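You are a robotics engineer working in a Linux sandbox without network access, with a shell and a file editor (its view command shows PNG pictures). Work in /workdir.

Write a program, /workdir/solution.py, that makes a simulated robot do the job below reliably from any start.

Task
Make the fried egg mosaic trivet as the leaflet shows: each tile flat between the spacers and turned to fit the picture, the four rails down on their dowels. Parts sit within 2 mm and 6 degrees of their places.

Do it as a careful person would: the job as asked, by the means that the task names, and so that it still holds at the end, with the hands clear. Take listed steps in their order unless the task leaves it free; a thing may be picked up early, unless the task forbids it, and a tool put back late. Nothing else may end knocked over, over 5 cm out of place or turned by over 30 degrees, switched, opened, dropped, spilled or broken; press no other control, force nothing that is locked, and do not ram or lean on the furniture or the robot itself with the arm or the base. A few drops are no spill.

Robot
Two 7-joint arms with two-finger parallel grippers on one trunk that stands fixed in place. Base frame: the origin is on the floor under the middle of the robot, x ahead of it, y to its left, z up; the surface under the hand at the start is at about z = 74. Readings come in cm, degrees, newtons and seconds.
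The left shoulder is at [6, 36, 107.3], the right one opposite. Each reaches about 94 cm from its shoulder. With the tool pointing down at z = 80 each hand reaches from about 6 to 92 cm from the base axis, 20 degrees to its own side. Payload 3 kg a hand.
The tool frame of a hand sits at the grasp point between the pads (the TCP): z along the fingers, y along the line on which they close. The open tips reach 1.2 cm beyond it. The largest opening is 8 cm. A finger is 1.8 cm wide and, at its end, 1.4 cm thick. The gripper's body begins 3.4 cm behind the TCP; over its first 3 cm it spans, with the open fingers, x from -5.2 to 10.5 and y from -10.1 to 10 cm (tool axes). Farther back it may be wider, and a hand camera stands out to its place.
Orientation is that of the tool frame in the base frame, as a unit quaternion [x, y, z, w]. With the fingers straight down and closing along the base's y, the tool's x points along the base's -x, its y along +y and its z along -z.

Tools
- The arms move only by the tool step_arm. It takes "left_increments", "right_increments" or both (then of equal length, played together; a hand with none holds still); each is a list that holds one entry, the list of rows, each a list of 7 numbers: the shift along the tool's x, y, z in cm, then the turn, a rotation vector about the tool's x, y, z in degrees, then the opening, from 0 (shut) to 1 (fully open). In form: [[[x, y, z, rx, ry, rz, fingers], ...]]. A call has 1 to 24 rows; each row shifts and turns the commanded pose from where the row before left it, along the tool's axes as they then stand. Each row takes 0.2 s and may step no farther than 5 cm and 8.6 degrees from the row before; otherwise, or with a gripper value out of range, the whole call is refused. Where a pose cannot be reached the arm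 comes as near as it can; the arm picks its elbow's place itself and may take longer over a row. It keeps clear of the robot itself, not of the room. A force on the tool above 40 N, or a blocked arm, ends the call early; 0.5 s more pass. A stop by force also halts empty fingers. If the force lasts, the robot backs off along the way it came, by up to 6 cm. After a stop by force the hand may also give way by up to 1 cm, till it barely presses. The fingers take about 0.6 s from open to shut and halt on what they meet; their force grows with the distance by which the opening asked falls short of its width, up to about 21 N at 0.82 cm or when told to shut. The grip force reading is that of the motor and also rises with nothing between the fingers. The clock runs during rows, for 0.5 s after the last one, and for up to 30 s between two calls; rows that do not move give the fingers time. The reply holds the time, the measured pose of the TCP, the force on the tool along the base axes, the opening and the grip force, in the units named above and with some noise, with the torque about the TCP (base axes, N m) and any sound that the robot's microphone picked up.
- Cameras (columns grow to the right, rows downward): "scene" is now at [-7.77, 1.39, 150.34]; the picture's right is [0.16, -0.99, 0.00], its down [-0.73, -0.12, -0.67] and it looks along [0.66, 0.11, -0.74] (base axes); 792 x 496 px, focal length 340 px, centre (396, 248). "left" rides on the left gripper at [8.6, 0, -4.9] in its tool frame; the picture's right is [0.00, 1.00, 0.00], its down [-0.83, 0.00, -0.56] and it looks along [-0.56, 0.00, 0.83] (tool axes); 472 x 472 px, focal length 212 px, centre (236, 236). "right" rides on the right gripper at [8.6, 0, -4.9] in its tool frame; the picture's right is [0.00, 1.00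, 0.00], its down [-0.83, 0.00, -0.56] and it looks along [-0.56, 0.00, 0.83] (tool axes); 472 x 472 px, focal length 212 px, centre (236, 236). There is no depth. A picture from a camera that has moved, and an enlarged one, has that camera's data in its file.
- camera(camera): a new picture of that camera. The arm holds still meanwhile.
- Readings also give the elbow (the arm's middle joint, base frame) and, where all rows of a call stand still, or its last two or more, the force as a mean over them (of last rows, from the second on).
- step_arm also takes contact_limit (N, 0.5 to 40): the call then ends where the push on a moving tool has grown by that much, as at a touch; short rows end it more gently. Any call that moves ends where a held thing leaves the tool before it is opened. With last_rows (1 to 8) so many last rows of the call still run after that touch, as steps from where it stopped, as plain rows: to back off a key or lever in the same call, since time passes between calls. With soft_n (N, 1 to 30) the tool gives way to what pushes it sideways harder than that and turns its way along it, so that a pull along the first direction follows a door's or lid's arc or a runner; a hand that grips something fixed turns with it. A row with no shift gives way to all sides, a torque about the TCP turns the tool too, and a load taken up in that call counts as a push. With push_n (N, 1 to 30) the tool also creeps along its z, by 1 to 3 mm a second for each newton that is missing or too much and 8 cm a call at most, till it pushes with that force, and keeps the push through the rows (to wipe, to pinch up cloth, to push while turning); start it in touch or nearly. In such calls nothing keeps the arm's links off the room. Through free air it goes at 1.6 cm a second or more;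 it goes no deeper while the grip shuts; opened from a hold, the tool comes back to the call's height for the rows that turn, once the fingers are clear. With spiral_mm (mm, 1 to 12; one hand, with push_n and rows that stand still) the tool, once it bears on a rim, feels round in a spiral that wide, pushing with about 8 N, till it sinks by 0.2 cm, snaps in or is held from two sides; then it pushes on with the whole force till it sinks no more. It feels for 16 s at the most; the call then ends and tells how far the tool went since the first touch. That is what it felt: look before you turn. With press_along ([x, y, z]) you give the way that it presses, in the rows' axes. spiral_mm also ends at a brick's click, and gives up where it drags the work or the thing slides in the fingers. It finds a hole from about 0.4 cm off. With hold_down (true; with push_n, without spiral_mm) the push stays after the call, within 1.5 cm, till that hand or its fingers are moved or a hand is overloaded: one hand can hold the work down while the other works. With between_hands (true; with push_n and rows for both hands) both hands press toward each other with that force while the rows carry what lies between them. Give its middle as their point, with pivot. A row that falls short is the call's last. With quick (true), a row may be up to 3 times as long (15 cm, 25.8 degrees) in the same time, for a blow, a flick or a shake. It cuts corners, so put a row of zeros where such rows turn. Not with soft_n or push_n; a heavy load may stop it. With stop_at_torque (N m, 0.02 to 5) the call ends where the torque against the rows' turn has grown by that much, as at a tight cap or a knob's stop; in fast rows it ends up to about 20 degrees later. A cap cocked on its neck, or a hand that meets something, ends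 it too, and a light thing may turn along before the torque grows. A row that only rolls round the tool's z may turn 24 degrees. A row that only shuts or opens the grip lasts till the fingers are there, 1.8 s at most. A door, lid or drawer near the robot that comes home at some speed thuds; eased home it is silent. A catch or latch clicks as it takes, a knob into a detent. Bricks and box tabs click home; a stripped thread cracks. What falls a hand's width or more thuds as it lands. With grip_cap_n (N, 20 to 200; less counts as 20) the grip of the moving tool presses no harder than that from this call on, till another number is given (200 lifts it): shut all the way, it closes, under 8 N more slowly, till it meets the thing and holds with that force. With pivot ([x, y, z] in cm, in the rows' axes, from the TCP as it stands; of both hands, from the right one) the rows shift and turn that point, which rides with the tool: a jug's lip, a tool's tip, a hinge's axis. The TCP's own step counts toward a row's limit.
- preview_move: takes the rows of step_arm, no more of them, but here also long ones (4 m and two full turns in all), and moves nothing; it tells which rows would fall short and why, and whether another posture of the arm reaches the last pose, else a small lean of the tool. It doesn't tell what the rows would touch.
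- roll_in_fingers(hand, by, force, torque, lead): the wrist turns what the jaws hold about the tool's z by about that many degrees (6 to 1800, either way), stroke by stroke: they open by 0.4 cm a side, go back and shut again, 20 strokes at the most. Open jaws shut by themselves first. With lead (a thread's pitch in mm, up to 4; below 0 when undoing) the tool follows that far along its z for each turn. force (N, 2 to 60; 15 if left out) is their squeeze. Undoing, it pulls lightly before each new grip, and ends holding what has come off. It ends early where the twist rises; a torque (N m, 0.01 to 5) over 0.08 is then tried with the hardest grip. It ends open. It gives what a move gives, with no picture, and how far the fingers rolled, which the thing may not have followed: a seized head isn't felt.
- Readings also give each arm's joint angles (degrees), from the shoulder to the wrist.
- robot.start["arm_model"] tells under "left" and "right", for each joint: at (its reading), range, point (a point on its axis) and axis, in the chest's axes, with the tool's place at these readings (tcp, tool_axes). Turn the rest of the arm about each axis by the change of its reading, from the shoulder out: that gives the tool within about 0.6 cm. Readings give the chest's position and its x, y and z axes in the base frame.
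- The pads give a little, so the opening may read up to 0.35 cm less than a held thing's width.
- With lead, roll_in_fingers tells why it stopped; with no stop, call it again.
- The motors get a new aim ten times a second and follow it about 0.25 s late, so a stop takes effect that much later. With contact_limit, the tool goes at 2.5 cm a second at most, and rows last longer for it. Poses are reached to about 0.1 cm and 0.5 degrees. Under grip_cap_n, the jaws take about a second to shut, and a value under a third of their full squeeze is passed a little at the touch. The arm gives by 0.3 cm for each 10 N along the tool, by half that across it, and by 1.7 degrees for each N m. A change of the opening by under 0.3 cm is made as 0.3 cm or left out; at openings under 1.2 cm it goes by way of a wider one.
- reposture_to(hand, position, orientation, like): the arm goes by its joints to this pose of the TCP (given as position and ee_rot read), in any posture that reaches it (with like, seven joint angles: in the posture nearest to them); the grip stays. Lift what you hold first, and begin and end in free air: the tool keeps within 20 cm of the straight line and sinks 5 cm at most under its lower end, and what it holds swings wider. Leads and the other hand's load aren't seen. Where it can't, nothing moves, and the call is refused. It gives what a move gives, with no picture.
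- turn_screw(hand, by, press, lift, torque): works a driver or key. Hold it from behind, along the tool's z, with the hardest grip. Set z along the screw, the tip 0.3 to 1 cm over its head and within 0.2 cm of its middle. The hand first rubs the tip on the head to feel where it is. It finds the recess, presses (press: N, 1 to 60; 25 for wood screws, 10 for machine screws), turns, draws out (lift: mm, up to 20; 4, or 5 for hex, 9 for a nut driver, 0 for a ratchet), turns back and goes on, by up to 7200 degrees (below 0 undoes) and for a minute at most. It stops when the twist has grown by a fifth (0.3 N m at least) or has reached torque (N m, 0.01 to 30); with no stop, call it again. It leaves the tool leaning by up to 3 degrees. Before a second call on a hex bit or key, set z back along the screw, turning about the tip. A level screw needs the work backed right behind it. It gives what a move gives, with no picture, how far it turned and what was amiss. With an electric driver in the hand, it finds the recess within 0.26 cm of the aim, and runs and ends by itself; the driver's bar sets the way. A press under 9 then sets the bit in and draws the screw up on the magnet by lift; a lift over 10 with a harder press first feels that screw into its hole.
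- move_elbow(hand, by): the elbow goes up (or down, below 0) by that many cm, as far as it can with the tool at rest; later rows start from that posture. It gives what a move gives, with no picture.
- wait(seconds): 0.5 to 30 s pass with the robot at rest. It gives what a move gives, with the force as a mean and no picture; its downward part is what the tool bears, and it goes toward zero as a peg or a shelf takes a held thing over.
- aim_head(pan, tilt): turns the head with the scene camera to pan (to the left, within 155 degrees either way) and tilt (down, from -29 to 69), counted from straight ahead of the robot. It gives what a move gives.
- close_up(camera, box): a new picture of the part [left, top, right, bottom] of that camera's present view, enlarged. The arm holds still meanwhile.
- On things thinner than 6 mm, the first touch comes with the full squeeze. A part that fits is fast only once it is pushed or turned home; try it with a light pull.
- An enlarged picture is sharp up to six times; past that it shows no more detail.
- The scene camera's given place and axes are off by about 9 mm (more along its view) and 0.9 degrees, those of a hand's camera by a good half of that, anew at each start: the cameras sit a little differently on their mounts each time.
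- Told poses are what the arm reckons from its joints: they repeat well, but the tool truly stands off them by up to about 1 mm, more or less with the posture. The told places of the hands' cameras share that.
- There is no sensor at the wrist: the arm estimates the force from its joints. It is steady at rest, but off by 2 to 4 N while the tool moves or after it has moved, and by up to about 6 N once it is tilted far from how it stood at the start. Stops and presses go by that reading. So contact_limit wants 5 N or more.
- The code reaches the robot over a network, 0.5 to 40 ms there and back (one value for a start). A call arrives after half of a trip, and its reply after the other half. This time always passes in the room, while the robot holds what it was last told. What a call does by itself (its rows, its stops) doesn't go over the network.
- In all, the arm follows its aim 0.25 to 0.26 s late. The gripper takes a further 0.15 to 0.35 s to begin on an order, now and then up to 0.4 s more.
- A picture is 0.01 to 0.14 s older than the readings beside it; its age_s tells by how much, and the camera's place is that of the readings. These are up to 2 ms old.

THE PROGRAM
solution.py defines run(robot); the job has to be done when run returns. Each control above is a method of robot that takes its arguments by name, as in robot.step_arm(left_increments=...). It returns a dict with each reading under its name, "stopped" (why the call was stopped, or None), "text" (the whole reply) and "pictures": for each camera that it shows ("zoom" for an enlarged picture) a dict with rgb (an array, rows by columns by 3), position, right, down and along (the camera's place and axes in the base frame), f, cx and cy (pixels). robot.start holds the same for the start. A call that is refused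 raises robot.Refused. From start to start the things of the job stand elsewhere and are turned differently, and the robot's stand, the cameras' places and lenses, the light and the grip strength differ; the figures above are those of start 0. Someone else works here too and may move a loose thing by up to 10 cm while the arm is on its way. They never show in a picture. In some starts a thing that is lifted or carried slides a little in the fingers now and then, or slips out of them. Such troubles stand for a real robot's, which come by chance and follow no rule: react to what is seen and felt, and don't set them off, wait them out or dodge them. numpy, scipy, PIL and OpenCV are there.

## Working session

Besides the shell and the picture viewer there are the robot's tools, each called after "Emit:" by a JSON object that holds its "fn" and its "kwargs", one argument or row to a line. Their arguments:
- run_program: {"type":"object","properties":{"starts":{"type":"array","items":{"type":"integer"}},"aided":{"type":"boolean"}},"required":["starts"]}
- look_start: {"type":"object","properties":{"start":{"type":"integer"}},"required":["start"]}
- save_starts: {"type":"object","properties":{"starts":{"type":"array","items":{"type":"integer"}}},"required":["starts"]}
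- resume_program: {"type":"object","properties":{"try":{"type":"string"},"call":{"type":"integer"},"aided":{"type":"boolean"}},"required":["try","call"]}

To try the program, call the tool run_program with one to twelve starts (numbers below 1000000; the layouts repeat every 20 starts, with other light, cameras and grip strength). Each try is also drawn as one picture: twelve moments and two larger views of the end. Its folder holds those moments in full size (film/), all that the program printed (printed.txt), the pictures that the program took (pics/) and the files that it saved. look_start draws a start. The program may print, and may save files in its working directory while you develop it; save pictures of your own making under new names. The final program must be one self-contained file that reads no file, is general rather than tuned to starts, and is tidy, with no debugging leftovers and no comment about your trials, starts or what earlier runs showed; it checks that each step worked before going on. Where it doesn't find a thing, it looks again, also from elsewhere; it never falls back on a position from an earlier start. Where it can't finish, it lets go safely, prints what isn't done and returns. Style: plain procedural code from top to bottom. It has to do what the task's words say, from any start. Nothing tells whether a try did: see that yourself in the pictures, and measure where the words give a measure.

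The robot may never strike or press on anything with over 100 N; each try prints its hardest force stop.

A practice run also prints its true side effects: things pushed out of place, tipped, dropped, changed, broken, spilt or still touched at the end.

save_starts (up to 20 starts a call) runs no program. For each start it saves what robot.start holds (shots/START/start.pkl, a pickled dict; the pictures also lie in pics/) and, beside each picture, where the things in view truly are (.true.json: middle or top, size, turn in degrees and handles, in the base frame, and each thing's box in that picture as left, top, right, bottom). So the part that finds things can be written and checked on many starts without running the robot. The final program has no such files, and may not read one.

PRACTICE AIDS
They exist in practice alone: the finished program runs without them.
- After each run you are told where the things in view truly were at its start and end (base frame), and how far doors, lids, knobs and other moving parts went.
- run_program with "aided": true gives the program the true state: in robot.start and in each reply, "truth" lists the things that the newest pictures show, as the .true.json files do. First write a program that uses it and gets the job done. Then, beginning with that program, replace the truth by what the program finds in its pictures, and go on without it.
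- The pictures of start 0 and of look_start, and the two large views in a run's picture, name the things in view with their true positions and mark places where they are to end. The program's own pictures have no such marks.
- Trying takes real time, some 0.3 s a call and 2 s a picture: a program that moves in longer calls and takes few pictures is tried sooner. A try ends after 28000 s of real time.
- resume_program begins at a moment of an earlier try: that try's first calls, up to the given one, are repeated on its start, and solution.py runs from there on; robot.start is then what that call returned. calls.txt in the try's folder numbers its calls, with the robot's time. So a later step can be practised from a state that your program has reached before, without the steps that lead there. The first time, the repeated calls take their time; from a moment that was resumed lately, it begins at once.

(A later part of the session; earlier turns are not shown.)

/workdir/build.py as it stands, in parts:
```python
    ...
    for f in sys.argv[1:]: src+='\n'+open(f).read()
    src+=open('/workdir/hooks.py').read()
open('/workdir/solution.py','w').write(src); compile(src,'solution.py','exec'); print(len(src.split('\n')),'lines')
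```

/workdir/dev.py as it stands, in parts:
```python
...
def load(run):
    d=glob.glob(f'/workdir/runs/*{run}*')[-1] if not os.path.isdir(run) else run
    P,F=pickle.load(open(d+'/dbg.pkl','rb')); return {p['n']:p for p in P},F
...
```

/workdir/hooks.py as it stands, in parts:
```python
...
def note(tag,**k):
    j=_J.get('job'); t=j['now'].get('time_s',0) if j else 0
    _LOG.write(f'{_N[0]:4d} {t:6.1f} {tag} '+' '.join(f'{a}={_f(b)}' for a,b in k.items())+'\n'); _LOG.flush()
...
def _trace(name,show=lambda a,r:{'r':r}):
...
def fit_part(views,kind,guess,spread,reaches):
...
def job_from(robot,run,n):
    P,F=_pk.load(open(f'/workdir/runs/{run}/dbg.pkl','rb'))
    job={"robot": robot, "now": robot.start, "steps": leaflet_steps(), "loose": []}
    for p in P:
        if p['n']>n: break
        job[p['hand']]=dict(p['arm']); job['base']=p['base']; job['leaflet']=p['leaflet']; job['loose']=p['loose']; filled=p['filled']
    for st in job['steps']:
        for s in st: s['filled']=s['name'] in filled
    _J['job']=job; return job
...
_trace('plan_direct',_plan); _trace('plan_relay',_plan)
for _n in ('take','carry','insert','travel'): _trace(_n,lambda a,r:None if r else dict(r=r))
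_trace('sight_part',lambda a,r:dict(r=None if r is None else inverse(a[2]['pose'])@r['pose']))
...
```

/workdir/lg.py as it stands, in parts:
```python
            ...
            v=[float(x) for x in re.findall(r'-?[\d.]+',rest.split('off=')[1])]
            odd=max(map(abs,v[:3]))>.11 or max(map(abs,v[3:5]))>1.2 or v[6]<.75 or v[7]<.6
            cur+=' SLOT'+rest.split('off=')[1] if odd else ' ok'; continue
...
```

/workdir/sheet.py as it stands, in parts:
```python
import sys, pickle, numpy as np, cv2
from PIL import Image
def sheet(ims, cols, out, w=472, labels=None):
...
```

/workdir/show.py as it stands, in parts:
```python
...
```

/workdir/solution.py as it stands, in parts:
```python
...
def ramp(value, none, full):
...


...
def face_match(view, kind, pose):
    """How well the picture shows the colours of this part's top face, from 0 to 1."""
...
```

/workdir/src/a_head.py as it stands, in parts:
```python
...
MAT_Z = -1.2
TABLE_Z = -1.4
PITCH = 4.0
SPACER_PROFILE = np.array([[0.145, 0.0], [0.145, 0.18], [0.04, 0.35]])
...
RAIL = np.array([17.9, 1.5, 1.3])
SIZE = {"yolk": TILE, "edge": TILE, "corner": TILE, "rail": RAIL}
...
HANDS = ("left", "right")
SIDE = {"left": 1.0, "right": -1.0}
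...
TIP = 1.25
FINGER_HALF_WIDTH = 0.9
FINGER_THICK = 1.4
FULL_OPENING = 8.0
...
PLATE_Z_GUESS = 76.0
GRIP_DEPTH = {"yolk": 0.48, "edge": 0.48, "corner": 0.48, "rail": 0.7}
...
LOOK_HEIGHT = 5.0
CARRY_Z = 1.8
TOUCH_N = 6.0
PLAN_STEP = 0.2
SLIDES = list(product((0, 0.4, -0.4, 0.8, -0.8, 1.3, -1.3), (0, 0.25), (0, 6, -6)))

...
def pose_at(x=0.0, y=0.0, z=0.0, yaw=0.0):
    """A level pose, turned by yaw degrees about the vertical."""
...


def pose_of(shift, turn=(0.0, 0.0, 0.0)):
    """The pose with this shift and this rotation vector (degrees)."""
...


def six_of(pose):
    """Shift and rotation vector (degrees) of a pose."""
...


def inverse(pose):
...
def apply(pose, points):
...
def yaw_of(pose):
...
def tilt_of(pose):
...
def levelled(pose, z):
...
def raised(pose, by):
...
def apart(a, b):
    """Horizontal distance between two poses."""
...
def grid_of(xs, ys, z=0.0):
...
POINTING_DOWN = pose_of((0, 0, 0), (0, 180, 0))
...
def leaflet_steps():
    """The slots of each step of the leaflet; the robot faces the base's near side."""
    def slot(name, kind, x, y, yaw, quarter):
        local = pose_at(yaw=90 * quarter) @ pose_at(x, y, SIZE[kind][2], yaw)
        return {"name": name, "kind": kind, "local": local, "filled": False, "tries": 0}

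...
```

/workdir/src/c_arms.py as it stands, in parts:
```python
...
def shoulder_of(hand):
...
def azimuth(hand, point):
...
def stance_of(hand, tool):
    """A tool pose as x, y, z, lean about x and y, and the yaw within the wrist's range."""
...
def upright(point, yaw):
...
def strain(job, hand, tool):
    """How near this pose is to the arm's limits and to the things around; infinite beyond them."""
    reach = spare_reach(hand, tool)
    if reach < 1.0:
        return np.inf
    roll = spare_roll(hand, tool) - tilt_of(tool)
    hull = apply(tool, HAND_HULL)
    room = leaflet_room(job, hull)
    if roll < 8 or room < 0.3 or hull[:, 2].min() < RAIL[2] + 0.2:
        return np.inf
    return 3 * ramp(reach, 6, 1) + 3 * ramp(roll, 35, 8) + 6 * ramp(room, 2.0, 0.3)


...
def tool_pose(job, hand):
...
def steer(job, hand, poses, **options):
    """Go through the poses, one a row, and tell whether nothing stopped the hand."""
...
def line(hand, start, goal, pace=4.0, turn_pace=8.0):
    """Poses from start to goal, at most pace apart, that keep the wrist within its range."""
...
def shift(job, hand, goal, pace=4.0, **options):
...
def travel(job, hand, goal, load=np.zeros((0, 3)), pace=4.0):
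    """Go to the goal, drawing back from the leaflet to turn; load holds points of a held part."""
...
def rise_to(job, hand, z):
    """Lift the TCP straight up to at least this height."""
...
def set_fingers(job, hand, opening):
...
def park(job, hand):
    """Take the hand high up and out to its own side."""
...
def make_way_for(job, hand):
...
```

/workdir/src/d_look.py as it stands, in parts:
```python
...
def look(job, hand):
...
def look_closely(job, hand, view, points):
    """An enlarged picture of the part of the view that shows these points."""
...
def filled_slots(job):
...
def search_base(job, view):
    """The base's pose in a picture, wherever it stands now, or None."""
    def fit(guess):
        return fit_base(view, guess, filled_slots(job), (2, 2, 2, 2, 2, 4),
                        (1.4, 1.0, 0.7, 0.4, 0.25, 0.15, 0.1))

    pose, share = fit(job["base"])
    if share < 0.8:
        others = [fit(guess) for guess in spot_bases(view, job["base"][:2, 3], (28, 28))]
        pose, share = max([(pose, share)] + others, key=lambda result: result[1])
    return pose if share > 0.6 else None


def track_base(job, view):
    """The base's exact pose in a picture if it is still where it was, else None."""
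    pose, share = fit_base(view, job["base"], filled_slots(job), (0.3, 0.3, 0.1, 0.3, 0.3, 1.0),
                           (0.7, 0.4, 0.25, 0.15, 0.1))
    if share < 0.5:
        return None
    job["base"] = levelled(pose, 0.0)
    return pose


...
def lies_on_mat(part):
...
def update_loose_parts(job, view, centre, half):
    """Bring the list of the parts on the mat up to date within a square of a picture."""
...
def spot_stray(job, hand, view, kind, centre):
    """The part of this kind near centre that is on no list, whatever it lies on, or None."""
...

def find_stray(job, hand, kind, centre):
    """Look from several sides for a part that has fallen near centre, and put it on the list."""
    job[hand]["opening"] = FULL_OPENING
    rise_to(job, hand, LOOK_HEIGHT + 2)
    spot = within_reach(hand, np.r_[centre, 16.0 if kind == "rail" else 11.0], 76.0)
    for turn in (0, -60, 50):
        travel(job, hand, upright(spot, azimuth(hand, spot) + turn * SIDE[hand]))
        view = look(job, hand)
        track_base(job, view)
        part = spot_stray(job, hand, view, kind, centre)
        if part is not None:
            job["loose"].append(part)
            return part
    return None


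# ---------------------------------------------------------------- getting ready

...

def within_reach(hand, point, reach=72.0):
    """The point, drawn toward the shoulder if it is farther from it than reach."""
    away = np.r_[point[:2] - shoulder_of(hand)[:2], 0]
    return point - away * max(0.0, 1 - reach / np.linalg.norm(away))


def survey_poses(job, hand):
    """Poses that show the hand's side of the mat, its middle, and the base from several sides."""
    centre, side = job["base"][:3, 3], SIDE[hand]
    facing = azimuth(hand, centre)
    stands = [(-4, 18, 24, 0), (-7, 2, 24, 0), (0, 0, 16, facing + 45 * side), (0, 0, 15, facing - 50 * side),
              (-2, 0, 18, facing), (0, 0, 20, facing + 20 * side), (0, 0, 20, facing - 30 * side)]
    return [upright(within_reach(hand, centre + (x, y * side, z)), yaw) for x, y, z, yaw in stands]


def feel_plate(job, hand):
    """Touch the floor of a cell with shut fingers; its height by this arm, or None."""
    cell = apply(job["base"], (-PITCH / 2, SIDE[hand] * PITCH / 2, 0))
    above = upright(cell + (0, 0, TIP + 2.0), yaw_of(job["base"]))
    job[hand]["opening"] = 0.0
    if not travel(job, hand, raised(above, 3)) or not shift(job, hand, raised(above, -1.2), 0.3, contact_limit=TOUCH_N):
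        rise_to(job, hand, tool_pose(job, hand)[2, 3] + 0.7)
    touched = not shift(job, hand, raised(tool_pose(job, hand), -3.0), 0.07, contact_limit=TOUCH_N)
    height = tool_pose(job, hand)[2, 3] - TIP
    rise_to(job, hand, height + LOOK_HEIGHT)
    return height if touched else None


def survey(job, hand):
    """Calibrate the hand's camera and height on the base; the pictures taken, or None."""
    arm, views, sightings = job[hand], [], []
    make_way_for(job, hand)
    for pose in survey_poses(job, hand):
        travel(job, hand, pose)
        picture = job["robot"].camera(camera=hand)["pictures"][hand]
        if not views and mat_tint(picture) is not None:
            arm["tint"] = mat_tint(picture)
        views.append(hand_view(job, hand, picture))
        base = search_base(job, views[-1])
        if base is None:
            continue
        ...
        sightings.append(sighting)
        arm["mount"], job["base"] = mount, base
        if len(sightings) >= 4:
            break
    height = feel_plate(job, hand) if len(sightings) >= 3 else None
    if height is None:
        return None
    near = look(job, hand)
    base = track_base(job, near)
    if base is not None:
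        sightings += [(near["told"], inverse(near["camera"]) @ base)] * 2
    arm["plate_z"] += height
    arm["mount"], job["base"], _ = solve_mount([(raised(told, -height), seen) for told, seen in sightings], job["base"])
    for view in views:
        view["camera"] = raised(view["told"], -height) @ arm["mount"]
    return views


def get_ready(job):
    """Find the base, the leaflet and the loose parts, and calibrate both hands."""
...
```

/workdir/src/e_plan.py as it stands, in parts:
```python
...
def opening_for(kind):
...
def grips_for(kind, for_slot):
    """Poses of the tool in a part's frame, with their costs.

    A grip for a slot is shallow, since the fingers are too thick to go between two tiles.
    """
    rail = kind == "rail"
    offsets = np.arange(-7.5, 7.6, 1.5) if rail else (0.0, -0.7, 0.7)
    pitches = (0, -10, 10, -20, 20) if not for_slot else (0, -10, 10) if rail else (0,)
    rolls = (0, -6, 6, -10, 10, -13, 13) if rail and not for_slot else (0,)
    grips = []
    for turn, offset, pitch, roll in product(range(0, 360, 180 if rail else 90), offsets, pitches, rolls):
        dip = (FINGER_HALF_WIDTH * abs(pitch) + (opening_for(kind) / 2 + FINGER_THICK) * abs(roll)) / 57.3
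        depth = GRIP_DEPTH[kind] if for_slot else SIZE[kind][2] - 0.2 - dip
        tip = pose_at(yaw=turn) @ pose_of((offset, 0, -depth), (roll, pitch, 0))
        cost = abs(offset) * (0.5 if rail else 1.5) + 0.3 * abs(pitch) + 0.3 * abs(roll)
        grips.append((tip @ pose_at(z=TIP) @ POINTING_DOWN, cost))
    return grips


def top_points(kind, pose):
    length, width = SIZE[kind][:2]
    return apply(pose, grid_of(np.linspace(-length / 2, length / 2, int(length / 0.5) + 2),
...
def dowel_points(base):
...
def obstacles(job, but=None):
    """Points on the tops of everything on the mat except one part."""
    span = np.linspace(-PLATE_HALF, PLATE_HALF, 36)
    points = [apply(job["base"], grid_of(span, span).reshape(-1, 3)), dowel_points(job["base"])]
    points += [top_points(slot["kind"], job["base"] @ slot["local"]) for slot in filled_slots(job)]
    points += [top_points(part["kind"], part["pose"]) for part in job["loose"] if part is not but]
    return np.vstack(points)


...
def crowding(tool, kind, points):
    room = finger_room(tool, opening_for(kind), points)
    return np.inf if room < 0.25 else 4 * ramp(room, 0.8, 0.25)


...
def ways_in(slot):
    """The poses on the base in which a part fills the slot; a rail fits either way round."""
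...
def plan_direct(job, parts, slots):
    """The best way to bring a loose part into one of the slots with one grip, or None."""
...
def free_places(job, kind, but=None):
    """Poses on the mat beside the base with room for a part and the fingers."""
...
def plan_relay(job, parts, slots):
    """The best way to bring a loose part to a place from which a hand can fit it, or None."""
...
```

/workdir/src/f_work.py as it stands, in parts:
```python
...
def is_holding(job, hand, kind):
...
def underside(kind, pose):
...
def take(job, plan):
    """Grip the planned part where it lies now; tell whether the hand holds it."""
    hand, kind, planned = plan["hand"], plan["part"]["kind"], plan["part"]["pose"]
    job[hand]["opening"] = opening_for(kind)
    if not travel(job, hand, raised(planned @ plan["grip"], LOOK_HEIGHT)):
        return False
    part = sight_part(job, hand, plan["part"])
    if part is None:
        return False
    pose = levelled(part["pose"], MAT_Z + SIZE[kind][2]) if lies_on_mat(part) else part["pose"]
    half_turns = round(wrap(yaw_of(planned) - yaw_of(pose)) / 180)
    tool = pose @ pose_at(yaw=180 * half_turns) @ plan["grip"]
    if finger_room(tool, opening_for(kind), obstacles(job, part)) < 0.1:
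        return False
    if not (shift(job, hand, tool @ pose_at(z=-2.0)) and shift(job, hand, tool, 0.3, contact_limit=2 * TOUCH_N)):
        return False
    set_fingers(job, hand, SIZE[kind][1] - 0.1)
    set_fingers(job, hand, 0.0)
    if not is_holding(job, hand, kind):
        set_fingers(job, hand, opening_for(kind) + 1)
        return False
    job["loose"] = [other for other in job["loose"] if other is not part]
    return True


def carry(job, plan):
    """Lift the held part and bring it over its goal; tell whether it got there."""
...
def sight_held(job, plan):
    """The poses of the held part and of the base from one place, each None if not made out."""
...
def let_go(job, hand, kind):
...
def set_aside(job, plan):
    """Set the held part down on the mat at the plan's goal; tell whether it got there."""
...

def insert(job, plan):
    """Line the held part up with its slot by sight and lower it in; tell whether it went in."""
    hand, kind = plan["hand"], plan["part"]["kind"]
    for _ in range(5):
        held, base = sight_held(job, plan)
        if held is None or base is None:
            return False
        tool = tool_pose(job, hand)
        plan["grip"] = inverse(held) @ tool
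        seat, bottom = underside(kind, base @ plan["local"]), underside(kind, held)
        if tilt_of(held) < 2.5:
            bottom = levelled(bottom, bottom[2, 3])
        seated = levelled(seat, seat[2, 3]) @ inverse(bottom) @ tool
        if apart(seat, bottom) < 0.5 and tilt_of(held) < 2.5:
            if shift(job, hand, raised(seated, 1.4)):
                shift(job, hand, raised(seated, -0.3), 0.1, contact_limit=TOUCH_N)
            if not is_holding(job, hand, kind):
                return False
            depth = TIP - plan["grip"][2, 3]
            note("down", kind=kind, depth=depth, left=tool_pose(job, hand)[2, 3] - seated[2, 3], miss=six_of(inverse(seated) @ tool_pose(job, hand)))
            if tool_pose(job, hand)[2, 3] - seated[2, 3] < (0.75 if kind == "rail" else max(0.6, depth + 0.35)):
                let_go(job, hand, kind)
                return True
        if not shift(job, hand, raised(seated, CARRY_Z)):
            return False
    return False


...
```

```bash
cd /workdir && cp -r src tmp/src_009 && python - <<'E'
p='src/c_arms.py'; s=open(p).read()
s=s.replace('''    return 3 * ramp(reach, 6, 1) + 3 * ramp(roll, 35, 8) + 6 * ramp(room, 2.0, 0.3)
''','''    setbacks = sum(np.abs(tool - pose).max() < 0.3 for pose in job[hand]["setbacks"])
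    return 3 * ramp(reach, 6, 1) + 3 * ramp(roll, 35, 8) + 6 * ramp(room, 2.0, 0.3) + 4 * setbacks


def tip_height(tool, opening):
    """The height of the lowest corner of the fingertips."""
    half = opening / 2 + FINGER_THICK
    return apply(tool, grid_of((-FINGER_HALF_WIDTH, FINGER_HALF_WIDTH), (-half, half), TIP))[..., 2].min()
''')
open(p,'w').write(s)

p='src/a_head.py'; s=open(p).read()
s=s.replace(', "filled": False, "tries": 0}',', "filled": False}')
s=s.replace('TOUCH_N = 6.0\n','TOUCH_N = 6.0\nPRESS_N = (10.0, 25.0)\n')
open(p,'w').write(s)

p='src/d_look.py'; s=open(p).read()
s=s.replace('''    if share < 0.5:
        return None
    job["base"] = levelled(pose, 0.0)
    return pose
''','''    if share < 0.68:
        return None
    job["base"] = levelled(pose, 0.0)
    return pose


def locate_base(job, view):
    """The base's exact pose in a picture, even if it has been moved, or None."""
    pose = track_base(job, view)
    if pose is None:
        pose = search_base(job, view)
    if pose is not None:
        job["base"] = levelled(pose, 0.0)
    return pose
''')
s=s.replace('return pose if share > 0.6 else None','return pose if share > 0.68 else None')
a=s.index('def find_stray('); b=s.index('# ---------------------------------------------------------------- getting ready')
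s=s[:a]+'''def within_reach(hand, point, reach=72.0):
    """The point, drawn toward the shoulder if it is farther from it than reach."""
    away = np.r_[point[:2] - shoulder_of(hand)[:2], 0]
    return point - away * max(0.0, 1 - reach / np.linalg.norm(away))


def look_down_on(job, hand, centre, height, turn=0.0):
    """Take the empty hand over a point for a picture, and follow the base in it."""
    make_way_for(job, hand)
    job[hand]["opening"] = FULL_OPENING
    spot = within_reach(hand, np.r_[centre, height], 75.0)
    rise_to(job, hand, min(height, 12.0))
    travel(job, hand, upright(spot, azimuth(hand, spot) + turn * SIDE[hand]))
    view = look(job, hand)
    near_base = np.hypot(*(centre - job["base"][:2, 3])) < 16
    return view, locate_base(job, view) if near_base else None


def find_stray(job, hand, kind, centre):
    """Look from several sides for a part that has fallen near centre, and put it on the list."""
    for turn in (0, -60, 50):
        view, _ = look_down_on(job, hand, centre, 16.0 if kind == "rail" else 11.0, turn)
        part = spot_stray(job, hand, view, kind, centre)
        if part is not None:
            job["loose"].append(part)
            return part
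    return None


def missing_parts(job, kind):
    wanted = [slot for step in job["steps"] for slot in step if slot["kind"] == kind and not slot["filled"]]
    return len(wanted) - sum(part["kind"] == kind for part in job["loose"])


def search_mat(job, kind, turn):
    """Look all over the mat and the base, from a new side, until no part of this kind is missing."""
    stands = [(hand, x, y * SIDE[hand]) for x, y in ((-3, 20), (-10, 2), (0, 34), (8, 4)) for hand in HANDS]
    for hand, x, y in stands:
        centre = job["base"][:2, 3] + (x, y)
        view, _ = look_down_on(job, hand, centre, 22.0, turn)
        update_loose_parts(job, view, centre, 20)
        if missing_parts(job, kind) <= 0:
            return
    for hand, x, y in [(hand, x, y * SIDE[hand]) for hand in HANDS for x, y in ((-6, 6), (6, 6), (0, 20))]:
        centre = job["base"][:2, 3] + (x, y)
        part = spot_stray(job, hand, look_down_on(job, hand, centre, 14.0, turn)[0], kind, centre)
        job["loose"] += [part] if part else []
        if missing_parts(job, kind) <= 0:
            return


'''+s[b:]
a=s.rindex('def within_reach('); b=s.index('def survey_poses(')
s=s[:a]+s[b:]
s=s.replace('''    base = track_base(job, near)
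    if base is not None:
        sightings += [(near["told"], inverse(near["camera"]) @ base)] * 2
''','''    base = track_base(job, near)
    if base is None:
        return None
    sightings += [(near["told"], inverse(near["camera"]) @ base)] * 2
''')
open(p,'w').write(s)

p='src/e_plan.py'; s=open(p).read()
s=s.replace('''    grips = []
    for turn, offset, pitch, roll in product(range(0, 360, 180 if rail else 90), offsets, pitches, rolls):
        dip = (FINGER_HALF_WIDTH * abs(pitch) + (opening_for(kind) / 2 + FINGER_THICK) * abs(roll)) / 57.3
        depth = GRIP_DEPTH[kind] if for_slot else SIZE[kind][2] - 0.2 - dip
        tip = pose_at(yaw=turn) @ pose_of((offset, 0, -depth), (roll, pitch, 0))
        cost = abs(offset) * (0.5 if rail else 1.5) + 0.3 * abs(pitch) + 0.3 * abs(roll)
        grips.append((tip @ pose_at(z=TIP) @ POINTING_DOWN, cost))
    return grips
''','''    grips = []
    for turn, offset, pitch, roll in product(range(0, 360, 180 if rail else 90), offsets, pitches, rolls):
        dip = (FINGER_HALF_WIDTH * abs(pitch) + (opening_for(kind) / 2 + FINGER_THICK) * abs(roll)) / 57.3
        cost = abs(offset) * (0.5 if rail else 1.5) + 0.3 * abs(pitch) + 0.3 * abs(roll)
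        depths = {GRIP_DEPTH[kind]: 0} if for_slot else {SIZE[kind][2] - 0.2 - dip: 0}
        if not for_slot and not pitch and not roll:
            depths.update({GRIP_DEPTH[kind]: 1, 0.25: 6})
        for depth, weakness in depths.items():
            tip = pose_at(yaw=turn) @ pose_of((offset, 0, -depth), (roll, pitch, 0))
            grips.append((tip @ pose_at(z=TIP) @ POINTING_DOWN, cost + weakness))
    return grips
''')
s=s.replace('''    points = [apply(job["base"], grid_of(span, span).reshape(-1, 3)), dowel_points(job["base"])]
''','''    spacers = grid_of(np.arange(-2, 3) * PITCH, np.linspace(-2, 2, 33) * PITCH, SPACER_PROFILE[-1, 1])
    base = [grid.reshape(-1, 3) for grid in (grid_of(span, span), spacers, spacers[..., [1, 0, 2]])]
    points = [apply(job["base"], np.vstack(base)), dowel_points(job["base"])]
''')
s=s.replace('''    return np.inf if room < 0.25 else 4 * ramp(room, 0.8, 0.25)
''','''    if room < 0.25 or tip_height(tool, opening_for(kind)) < MAT_Z + 0.1:
        return np.inf
    return 4 * ramp(room, 0.8, 0.25)
''')
open(p,'w').write(s)

p='src/f_work.py'; s=open(p).read()
s=s.replace('set_fingers(job, hand, SIZE[kind][1] - 0.1)','set_fingers(job, hand, SIZE[kind][1] + 0.3)')
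a=s.index('def insert(')
s=s[:a]+'''def put_back(job, plan):
    """Lay a held part that cannot go on down again where it came from, or else on a free place."""
    hand, part = plan["hand"], plan["part"]
    places = [part["pose"]] if lies_on_mat(part) else []
    places += sorted(free_places(job, part["kind"]), key=lambda place: apart(place, tool_pose(job, hand)))
    places = [place for place in places if np.isfinite(strain(job, hand, place @ plan["grip"]))]
    plan["goal"] = places[0] if places else part["pose"]
    carry(job, plan)
    return is_holding(job, hand, part["kind"]) and set_aside(job, plan)


# ---------------------------------------------------------------- fitting parts into their slots

def lower_into_slot(job, plan, seated):
    """Lower the tool toward the pose at which its part is home; tell whether the part has entered."""
    hand, kind = plan["hand"], plan["part"]["kind"]

    def height():
        return tool_pose(job, hand)[2, 3] - seated[2, 3]

    if shift(job, hand, raised(seated, 1.4), 1.0, contact_limit=2 * TOUCH_N):
        shift(job, hand, raised(seated, -0.3), 0.1, contact_limit=TOUCH_N)
    note("down", kind=kind, depth=TIP - plan["grip"][2, 3], left=height(), miss=six_of(inverse(seated) @ tool_pose(job, hand)))
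    if kind != "rail":
        return height() < max(0.6, TIP - plan["grip"][2, 3] + 0.35)
    if 0.85 < height() < RAIL[2] + 0.2 and is_holding(job, hand, kind):
        steer(job, hand, [tool_pose(job, hand)] * 2, push_n=PRESS_N[0], spiral_mm=3)
        note("spiral", left=height())
    return height() < 0.85


def insert(job, plan):
    """Line the held part up with its slot by sight and let it go there; tell whether it entered."""
    hand, kind = plan["hand"], plan["part"]["kind"]
    level_enough = 1.2 if kind == "rail" else 2.5
    for _ in range(5):
        held, base = sight_held(job, plan)
        if held is None or base is None:
            return False
        tool = tool_pose(job, hand)
        plan["grip"] = inverse(held) @ tool
        seat, bottom = underside(kind, base @ plan["local"]), underside(kind, held)
        slant = tilt_of(held) if kind != "rail" else abs(np.degrees(held[2, 0]))
        if slant < level_enough:
            bottom = levelled(bottom, bottom[2, 3])
        seated = levelled(seat, seat[2, 3]) @ inverse(bottom) @ tool
        if apart(seat, bottom) < 0.5 and slant < level_enough:
            entered = lower_into_slot(job, plan, seated)
            if not is_holding(job, hand, kind):
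                return False
            if entered:
                let_go(job, hand, kind)
                return True
            rise_to(job, hand, seated[2, 3] + CARRY_Z)
        if not shift(job, hand, raised(seated, CARRY_Z), 1.0):
            return False
    return False


def best_touch(job, hand, pose):
    """The tool's pose, in a part's frame, for touching its middle with shut fingers, or None."""
    here = stance_of(hand, tool_pose(job, hand))[5]
    touches = []
    for yaw, pitch in product(range(0, 360, 90), (0, -10, 10, -20, 20)):
        touch = pose_at(yaw=yaw) @ pose_of((0, 0, 0), (0, pitch, 0)) @ pose_at(z=TIP) @ POINTING_DOWN
        touch = raised(touch, -tip_height(touch, 0.0))
        turn = abs(stance_of(hand, pose @ touch)[5] - here)
        touches.append((strain(job, hand, pose @ touch) + 0.6 * abs(pitch) + 0.05 * turn, touch))
    cost, touch = min(touches, key=lambda entry: entry[0])
    return touch if np.isfinite(cost) else None


def hover_over(job, hand, pose):
    """Bring the open hand over a part on the base to look at it."""
    touch = best_touch(job, hand, pose)
    rise_to(job, hand, LOOK_HEIGHT + 1)
    job[hand]["opening"] = FULL_OPENING / 2
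    return touch is not None and travel(job, hand, raised(pose @ touch, LOOK_HEIGHT - 0.5))


def touch_part(job, hand, pose, force):
    """Set shut fingers on the middle of a part; tell whether they bear on something."""
    touch = best_touch(job, hand, pose)
    if touch is None:
        return False
    job[hand]["opening"] = 0.0
    if not travel(job, hand, raised(pose @ touch, 4.0)):
        return False
    return not (shift(job, hand, raised(pose @ touch, 1.0), 0.5, contact_limit=force)
                and shift(job, hand, raised(pose @ touch, -0.7), 0.1, contact_limit=force))


def sight_slot(job, hand, slot):
    """The pose of the part at a slot, in the slot's frame, or None if none is made out."""
    view = look(job, hand)
    base = locate_base(job, view)
    if base is None:
        return None
    kind, seat = slot["kind"], base @ slot["local"]
    close = view if kind == "rail" else look_closely(job, hand, view, top_points(kind, seat))
    pose, share = fit_part([close], kind, seat, (0.4, 0.4, 0.3, 5, 5, 5), (0.5, 0.3, 0.2, 0.12, 0.08))
    note("slot", name=slot["name"], off=six_of(inverse(seat) @ pose), share=share, face=face_match(close, kind, pose))
    return inverse(seat) @ pose if share > 0.5 and face_match(close, kind, pose) > 0.4 else None


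def is_within(offset, distance, turn, tilt):
    return apart(offset, np.eye(4)) < distance and abs(yaw_of(offset)) < turn and tilt_of(offset) < tilt


def nudge(job, hand, slot, offset):
    """Press shut fingers on a tile that rides on the spacers and slide it into its cell."""
    seat = job["base"] @ slot["local"]
    start = levelled(seat @ offset, (seat @ offset)[2, 3])
    if touch_part(job, hand, start, TOUCH_N):
        tool = tool_pose(job, hand)
        goal = levelled(seat, start[2, 3]) @ inverse(start) @ tool
        steer(job, hand, line(hand, tool, goal, 0.08, 1.5)[:20] + [goal] * 4, push_n=TOUCH_N + 1)
        note("nudged", z=tip_height(tool_pose(job, hand), 0), F=np.array(job["now"][hand + "_force"]))
    hover_over(job, hand, seat)


def press_home(job, hand, slot):
    """Press a rail down on its dowels; tell whether the fingers feel it lie on the plate."""
    for force in PRESS_N:
        touched = touch_part(job, hand, job["base"] @ slot["local"], force)
        height = tip_height(tool_pose(job, hand), 0.0) - RAIL[2]
        note("pressed", height=height, touched=touched)
        rise_to(job, hand, LOOK_HEIGHT + 1)
        if touched and abs(height) < 0.25:
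            return True
    return False


def settle(job, hand, slot):
    """Check that a part sits in its slot, and help it in if it nearly does."""
    for _ in range(4):
        offset = sight_slot(job, hand, slot)
        if offset is None:
            return False
        if slot["kind"] == "rail":
            return is_within(offset, 0.4, 1.5, 10) and press_home(job, hand, slot)
        if is_within(offset, 0.2, 4, 2.5) and offset[2, 3] < 0.22:
            return True
        if not is_within(offset, 1.0, 20, 18):
            return False
        nudge(job, hand, slot, offset)
    return False


# ---------------------------------------------------------------- the job

def deliver(job, plan):
    """Bring the held part to its goal; tell whether it lies there."""
    if not carry(job, plan):
        return False
    if plan["slot"] is None:
        return set_aside(job, plan)
    plan["slot"]["filled"] = insert(job, plan) and settle(job, plan["hand"], plan["slot"])
    return plan["slot"]["filled"]


def recover(job, plan, slots):
    """After a failed delivery: lay the part down if it is still held, else find where it fell."""
    hand, kind = plan["hand"], plan["part"]["kind"]
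    if is_holding(job, hand, kind):
        job[hand]["setbacks"].append(plan["goal"] @ plan["grip"])
        if put_back(job, plan):
            look_down_on(job, hand, job["base"][:2, 3], 18.0)
            return
    part = find_stray(job, hand, kind, (tool_pose(job, hand) @ inverse(plan["grip"]))[:2, 3])
    for slot in slots if part else ():
        near = any(is_within(inverse(job["base"] @ local) @ part["pose"], 0.7, 12, 18) for local in ways_in(slot))
        if near and hover_over(job, hand, job["base"] @ slot["local"]) and settle(job, hand, slot):
            slot["filled"] = True
            job["loose"] = [other for other in job["loose"] if other is not part]


def do_step(job, step):
    """Fill the slots of one step of the leaflet; tell whether all are filled."""
    kind, search_turns = step[0]["kind"], [-40, 30, -80]
    for _ in range(3 * len(step) + 10):
        slots = [slot for slot in step if not slot["filled"]]
        if not slots:
            return True
        parts = [part for part in job["loose"] if part["kind"] == kind]
        parts = [part for part in parts if not lies_on_mat(part)] or parts
        plan = plan_direct(job, parts, slots) or plan_relay(job, parts, slots)
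        if plan is None:
            if not search_turns:
                return False
            search_mat(job, kind, search_turns.pop(0))
        elif not take(job, plan):
            hand, pose = plan["hand"], plan["part"]["pose"]
            job[hand]["setbacks"].append(pose @ plan["grip"])
            update_loose_parts(job, look_down_on(job, hand, pose[:2, 3], 20.0)[0], pose[:2, 3], 16)
        elif not deliver(job, plan):
            recover(job, plan, slots)
    return False


def review(job):
    """Look over the whole base, and more closely at each filled slot that does not look right."""
    hand = min(HANDS, key=lambda hand: apart(tool_pose(job, hand), job["base"]))
    view, base = look_down_on(job, hand, job["base"][:2, 3], 14.0)
    for slot in filled_slots(job) if base is not None else ():
        seat = base @ slot["local"]
        pose, share = fit_part([view], slot["kind"], seat, (0.2, 0.2, 0.05, 1, 1, 3), (0.3, 0.2, 0.12))
        face = face_match(view, slot["kind"], pose)
        if share < 0.4 or face < 0.4 or not is_within(inverse(seat) @ pose, 0.3, 5, 6):
            note("doubt", name=slot["name"], off=six_of(inverse(seat) @ pose), share=share, face=face)
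            if hover_over(job, hand, seat):
                slot["filled"] = settle(job, hand, slot)


def open_slots(job):
    return [slot for step in job["steps"] for slot in step if not slot["filled"]]


def run(robot):
    job = {"robot": robot, "now": robot.start, "steps": leaflet_steps(), "loose": [],
           "leaflet": pose_at(110, 0, TABLE_Z)}
    for hand in HANDS:
        job[hand] = {"plate_z": PLATE_Z_GUESS, "mount": np.eye(4), "tint": (1.0, 1.0, 1.0),
                     "opening": FULL_OPENING, "setbacks": []}
    if get_ready(job):
        for _ in range(2 * len(job["steps"])):
            unfinished = [step for step in job["steps"] if not all(slot["filled"] for slot in step)]
            if not unfinished or not do_step(job, unfinished[0]):
                break
            review(job)
    for hand in HANDS:
        park(job, hand)
    missing = [slot["name"] for slot in open_slots(job)]
    print(f"Not done: {len(missing)} from {missing[0]}" if missing else "The trivet is finished.")
'''
open(p,'w').write(s)
p='hooks.py'; s=open(p).read()
s=s.replace("job[p['hand']]=dict(p['arm']);","job[p['hand']]=dict(p['arm'],setbacks=[]);")
s=s.replace("for _n in ('take','carry','insert','travel'):","_trace('put_back'); _trace('search_mat',lambda a,r:dict(kind=a[1],missing=missing_parts(a[0],a[1]))); _trace('search_base',lambda a,r:dict(r=r) if filled_slots(a[0]) else None)\nfor _n in ('take','carry','insert','travel','settle'):")
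open(p,'w').write(s)
E
python build.py; python -m pyflakes solution.py 2>/dev/null | head
```

```text
1646 lines
```

Emit:
{"fn": "run_program", "kwargs": {
  "starts": [0,10],
  "aided": true
}}

```text
start 0: the program ran to its end; ended at 624 s after 457 calls; force stops 0; side effects: none; picture: runs/011_start0/film.png
truly, at the start (base frame, cm): trivet base middle [69.3, 2.7, 75.9], turned -91.0 degrees; yolk tile middle [56.9, 26.9, 75.2], turned 82.0 degrees; edge tile middle [71.4, 19.3, 75.2], turned -89.0 degrees; edge tile middle [63.1, -12.7, 75.2], turned -95.0 degrees; corner tile middle [72.3, -14.1, 75.2], turned 156.0 degrees; frame rail middle [54.3, 2.9, 75.4], turned -91.0 degrees; yolk tile middle [63.6, 25.8, 75.2], turned -92.0 degrees; edge tile middle [78.0, -20.4, 75.2], turned -90.0 degrees; edge tile middle [71.1, 25.7, 75.2], turned 1.0 degrees; corner tile middle [70.5, -20.3, 75.2], turned 4.0 degrees; frame rail middle [82.5, 2.6, 75.4], turned -91.0 degrees; yolk tile middle [63.5, 20.2, 75.2], turned -76.0 degrees; edge tile middle [55.3, -18.5, 75.2], turned 39.0 degrees; edge tile middle [55.6, -12.6, 75.2], turned -7.0 degrees; corner tile middle [63.0, -20.2, 75.2], turned -2.0 degrees; frame rail middle [69.0, 36.1, 75.4], turned 133.0 degrees
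truly, at the end (base frame, cm): trivet base middle [66.4, 5.9, 75.9], turned -89.0 degrees; yolk tile middle [68.4, 3.9, 76.4], turned -89.0 degrees; edge tile middle [72.4, 4.0, 76.4], turned -89.0 degrees; edge tile middle [68.5, -0.1, 76.4], turned -180.0 degrees; corner tile middle [60.5, -0.2, 76.4], turned 180.0 degrees; frame rail middle [54.3, 2.9, 75.4], turned -91.0 degrees; yolk tile middle [64.3, 7.9, 76.4], turned 91.0 degrees; edge tile middle [60.4, 7.8, 76.4], turned 91.0 degrees; edge tile middle [64.4, 11.9, 76.4], turned 1.0 degrees; corner tile middle [72.5, -0.1, 76.4], turned -90.0 degrees; frame rail middle [65.6, 14.9, 76.6], turned -179.0 degrees; yolk tile middle [68.4, 7.9, 76.4], turned 1.0 degrees; edge tile middle [60.5, 3.8, 76.4], turned 91.0 degrees; edge tile middle [68.3, 11.9, 76.4], turned 1.0 degrees; corner tile middle [60.3, 11.8, 76.4], turned 91.0 degrees; frame rail middle [67.3, -3.1, 76.6], turned -180.0 degrees
Not done: 1 from far rail

start 10: the program ran to its end; ended at 615 s after 451 calls; force stops 0; side effects: none; picture: runs/011_start10/film.png
truly, at the start (base frame, cm): trivet base middle [56.8, 3.1, 75.9], turned -90.0 degrees; yolk tile middle [43.4, 26.2, 75.2], turned -91.0 degrees; edge tile middle [58.4, 18.6, 75.2], turned 177.0 degrees; edge tile middle [50.7, -12.3, 75.2], turned -94.0 degrees; corner tile middle [58.2, -12.4, 75.2], turned 3.0 degrees; frame rail middle [41.8, 3.2, 75.4], turned -90.0 degrees; yolk tile middle [50.9, 26.2, 75.2], turned -91.0 degrees; edge tile middle [65.6, -19.9, 75.2], turned -89.0 degrees; edge tile middle [56.6, 27.6, 75.2], turned 8.0 degrees; corner tile middle [58.1, -19.9, 75.2], turned 5.0 degrees; frame rail middle [70.0, 3.0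, 75.4], turned -90.0 degrees; yolk tile middle [52.8, 17.3, 75.2], turned 113.0 degrees; edge tile middle [43.1, -19.8, 75.2], turned 177.0 degrees; edge tile middle [44.7, -11.0, 75.2], turned 72.0 degrees; corner tile middle [50.4, -18.4, 75.2], turned 110.0 degrees; frame rail middle [55.0, 34.6, 75.4], turned 0.0 degrees
truly, at the end (base frame, cm): trivet base middle [56.5, 2.7, 75.9], turned -89.0 degrees; yolk tile middle [54.5, 0.7, 76.4], turned -179.0 degrees; edge tile middle [62.5, 4.8, 76.4], turned -89.0 degrees; edge tile middle [58.5, 8.8, 76.4], turned 1.0 degrees; corner tile middle [62.5, 8.8, 76.4], turned 1.0 degrees; frame rail middle [57.5, -6.2, 76.6], turned 1.0 degrees; yolk tile middle [58.5, 4.8, 76.4], turned 1.0 degrees; edge tile middle [50.5, 4.7, 76.4], turned 91.0 degrees; edge tile middle [54.6, -3.3, 76.4], turned -180.0 degrees; corner tile middle [50.5, 8.7, 76.4], turned 91.0 degrees; frame rail middle [55.7, 11.7, 76.6], turned -180.0 degrees; yolk tile middle [58.6, 0.7, 76.4], turned -89.0 degrees; edge tile middle [58.6, -3.3, 76.4], turned -180.0 degrees; edge tile middle [50.6, 0.6, 76.4], turned 91.0 degrees; corner tile middle [62.6, -3.3, 76.4], turned -89.0 degrees; frame rail middle [47.5, 1.8, 76.6], turned -89.0 degrees
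The trivet is finished.
```

```bash
cd /workdir && sed -i 's/odd=max(map(abs,v\[:3\]))>.11 or/odd=max(map(abs,v[:3]))>.13 or/' lg.py && python lg.py '011_*'
```

```text
== 011_start0
    15 survey hand=right n=None mount=[.01 -.24 .05 .39 -.23 -.08] z=76.00 base=[69.26 2.83 0 0 0 -.77]
    28 survey hand=right n=4 mount=[.02 -.31 .12 .37 -.21 .15] z=75.87 base=[66.40 5.94 0 0 0 .36]
    43 survey hand=left n=4 mount=[-.22 -.30 .96 .52 .10 -.20] z=75.96 base=[66.50 5.87 0 0 0 .53]
    43 get_ready r=True leaflet=[89.75 -3.88 -1.40 0 0 9.00] kinds=cccceeeeeeeerrrryyyy
44 l far left yolk c.37 h d.51 l.03 ok
62 l near left yolk c.55 h d.61 l.08 ok
80 l near right yolk c.68 h d.40 l-.02 ok
98 l far right yolk c2.23 h d.59 l.54 ok
119 l far edge 1 c.49 h d.39 l-.01 ok
137 l left edge 1 c.54 h d.53 l-.01 ok
155 l far edge 2 c1.81 h d.50 l.46 ok
173 l left edge 2 c2.20 h d.53 l.54 ok
196 r near edge 1 c.76 h d.50 l.01 ok
214 r right edge 1 c.50 h d.57 l.06 ok
232 r near edge 2 c2.17 h d.59 l.63 ok
252 l right edge 2 c6.67 h d.54 l.54 ok
275 r near left corner c3.42 off.70,0 h d.57 l.56 ok
293 r far right corner c4.05 off0,-.70 h d.56 l.58 ok
311 r near right corner c2.97 off.70,0 h d.53 l.50 ok
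    328 plan_direct r=None
    329 plan_relay hand=right to=[64.52 -10.03 -.30 0 0 135.48] part=[78.08 -12.72] grip=[0 0 .55 0 0 0] cost=5.83
346 l far left corner c4.19 off.70,0 h d.58 l.55 ok
369 r near rail c2.32 h d.77 l.30 SLOT[.01 -.07 -.15 -.52 -.37 .17] share=.93 face=1.00
    387 pressed height=.02 touched=True
391 l right rail c2.31 h d.71 l.26 ok
    409 pressed height=-.02 touched=True
    413 plan_direct r=None
    414 plan_relay hand=left to=[68.28 21.92 .10 0 0 -179.35] part=[82.54 2.67] grip=[1.50 .28 .72 0 20.38 178.84] cost=15.13
428 l left rail c1.55 h d.76 l.37 SLOT[.04 -.14 -.20 -.48 -.44 -.10] share=.88 face=1.00
    447 pressed height=-.04 touched=True
    448 plan_direct r=None
    448 plan_relay r=None
    451 search_mat kind=rail missing=0
    451 plan_direct r=None
    451 plan_relay r=None
    453 search_mat kind=rail missing=0
    453 plan_direct r=None
    453 plan_relay r=None
    455 search_mat kind=rail missing=0
    455 plan_direct r=None
    455 plan_relay r=None
    457 end real=747.37
== 011_start10
    15 survey hand=right n=4 mount=[-.14 -.10 1.92 .26 -.23 -.47] z=75.98 base=[56.81 3.22 0 0 0 -.37]
    32 survey hand=left n=5 mount=[.27 .01 -1.17 .30 -.04 .01] z=76.01 base=[56.83 3.07 0 0 0 -.29]
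    32 get_ready r=True leaflet=[74.83 -5.18 -1.40 0 0 -3.00] kinds=cccceeeeeeerrrryyyy
33 l far left yolk c.64 h d.47 l.01 ok
51 l near left yolk c.66 h d.55 l.03 ok
69 l near right yolk c.71 h d.41 l.01 ok
87 l far right yolk c3.22 off0,-.70 h d.53 l.59 ok
108 l far edge 1 c.47 h d.36 l-.04 ok
126 l left edge 1 c.42 h d.53 l.06 ok
144 l far edge 2 c1.95 h d.33 l.35 ok
162 l left edge 2 c2.04 h d.47 l.49 ok
183 l near edge 1 c.56 h d.38 l.01 ok
203 r right edge 1 c.60 h d.44 l.01 ok
221 r near edge 2 c2.05 h d.48 l.50 ok
241 l right edge 2 c2.07 h d.33 l.35 ok
263 l far left corner c3.01 off.70,0 h d.54 l.58 ok
283 r near left corner c3.33 off.70,0 h d.39 l.41 ok
301 r near right corner c3.33 off.70,0 h d.47 l.49 ok
319 r far right corner c3.01 off0,-.70 h d.38 l.41 ok
342 l near rail c1.93 h d.71 l.25 ok
    360 pressed height=-.03 touched=True
362 l right rail c1.68 h d.68 l1.20
    374 STOP why=in row 2 (left hand): it sank and bears again, or is held from two  at=[57.64 -5.95 78.15] F=[-.20 -.60 1.70] w=1.42
    374 spiral left=.35
 SLOT[.09 -.13 .16 -.55 -1.05 -.08] share=.93 face=1.00
    381 pressed height=-.02 touched=True
388 r far rail c2.01 h d.77 l.91
    400 spiral left=.35
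 SLOT[-.05 -.12 -.18 -.51 .48 -.17] share=.87 face=1.00
    407 pressed height=-.02 touched=True
    408 plan_direct r=None
    409 plan_relay hand=right to=[58.49 18.79 .10 0 0 -179.45] part=[69.92 2.96] grip=[0 .28 .72 -13.00 0 0] cost=14.81
426 l left rail c2.30 h d.79 l1.12
    438 STOP why=in row 2 (left hand): it sank and bears again, or is held from two  at=[55.61 11.74 78.14] F=[.90 -2.00 .50] w=1.46
    438 spiral left=.39
 ok
    445 pressed height=-.02 touched=True
    451 end real=795.58
```

View /workdir/runs/011_start0/film.png

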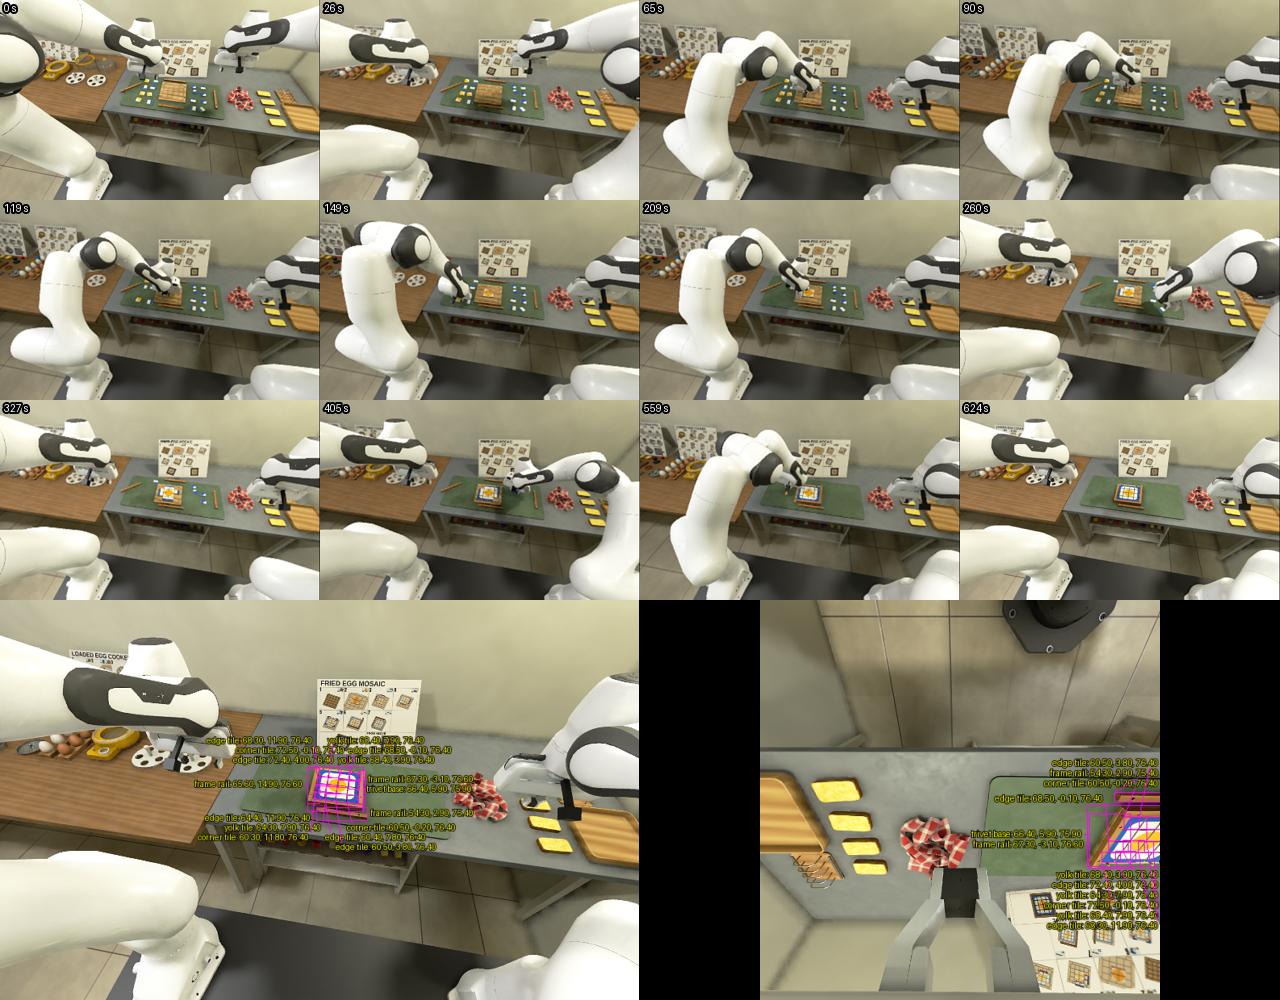

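```bash
cd /workdir && head -8 runs/011_start0/log.txt | cut -c1-250; sed -n 1,18p runs/011_start0/calls.txt | tr '\n' ';'; python show.py 011_start0 | cut -c1-100; python - <<'E'
exec(open('/workdir/dev.py').read())
P,F=load('011_start0')
for n in list(P)[:10]:
    t=[t for t in P[n]['truth'] or [] if 'base' in t['name']]
    print(n,P[n]['tool'][:3,3].round(1),[(x['centre'],x['yaw']) for x in t])
E
grep -n "STOP" runs/011_start*/log.txt | grep -v "changed by" | cut -c1-200
```

```text
   0    0.0 find_base r=True base=[68.40 3.10 0.00 0.00 0.00 0.00]
  13   19.0 STOP why=in row 14 (right hand): the force on the tool changed by as much as at=[67.25 0.79 77.47] F=[1.30 -1.30 2.00] w=0.00
  15   23.4 survey hand=right n=None mount=[0.01 -0.24 0.05 0.39 -0.23 -0.08] z=76.00 base=[69.26 2.83 0.00 0.00 0.00 -0.77]
  26   39.0 STOP why=in row 16 (right hand): the force on the tool changed by as much as at=[64.31 3.96 77.12] F=[0.90 0.30 4.40] w=0.00
  28   44.0 survey hand=right n=4 mount=[0.02 -0.31 0.12 0.37 -0.21 0.15] z=75.87 base=[66.40 5.94 0.00 0.00 0.00 0.36]
  41   65.0 STOP why=in row 18 (left hand): the force on the tool changed by as much as  at=[64.52 7.88 77.21] F=[-0.40 -0.70 1.10] w=0.00
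  43   70.2 survey hand=left n=4 mount=[-0.22 -0.30 0.96 0.52 0.10 -0.20] z=75.96 base=[66.50 5.87 0.00 0.00 0.00 0.53]
  43   70.2 get_ready r=True leaflet=[89.75 -3.88 -1.40 0.00 0.00 9.00] kinds=cccceeeeeeeerrrryyyy
1 1.8 s step_arm;2 3.5 s step_arm;3 5.0 s step_arm;4 5.0 s camera;5 7.4 s step_arm;6 7.4 s camera;7 9.3 s step_arm;8 9.3 s camera;9 12.5 s step_arm;10 12.5 s camera;11 15.5 s step_arm;12 19.0 s step_arm;13 22.3 s step_arm;14 23.4 s step_arm;15 23.5 s camera;16 25.6 s step_arm;17 25.6 s camera;18 27.9 s step_arm;[4, 6, 8, 10, 15, 17, 19, 21, 23, 28, 32, 34, 36, 38, 43, 46, 53, 54, 60, 61, 64, 71, 72, 78, 79, 82
4 [ 64.4 -14.9  23.9] [([69.3, 2.7, 75.9], -91.0)]
6 [61.3  1.1 24. ] [([69.3, 2.7, 75.9], -91.0)]
8 [67.   2.1 16. ] [([69.3, 2.7, 75.9], -91.0)]
10 [67.   2.3 15. ] [([69.3, 2.7, 75.9], -91.0)]
15 [67.2  0.8  5.2] [([66.5, 5.8, 75.9], -90.0)]
17 [ 65.3 -15.2  24. ] [([66.5, 5.8, 75.9], -90.0)]
19 [62.2  1.  24. ] [([66.5, 5.8, 75.9], -90.0)]
21 [67.4  1.6 15.9] [([66.5, 5.8, 75.9], -90.0)]
23 [67.4  1.7 15. ] [([66.5, 5.8, 75.9], -90.0)]
28 [64.4  4.   4.9] [([66.5, 5.8, 75.9], -90.0)]
runs/011_start10/log.txt:116: 374  476.1 STOP why=in row 2 (left hand): it sank and bears again, or is held from two  at=[57.64 -5.95 78.15] F=[-0.20 -0.60 1.70] w=1.42
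runs/011_start10/log.txt:139: 438  593.3 STOP why=in row 2 (left hand): it sank and bears again, or is held from two  at=[55.61 11.74 78.14] F=[0.90 -2.00 0.50] w=1.46
```

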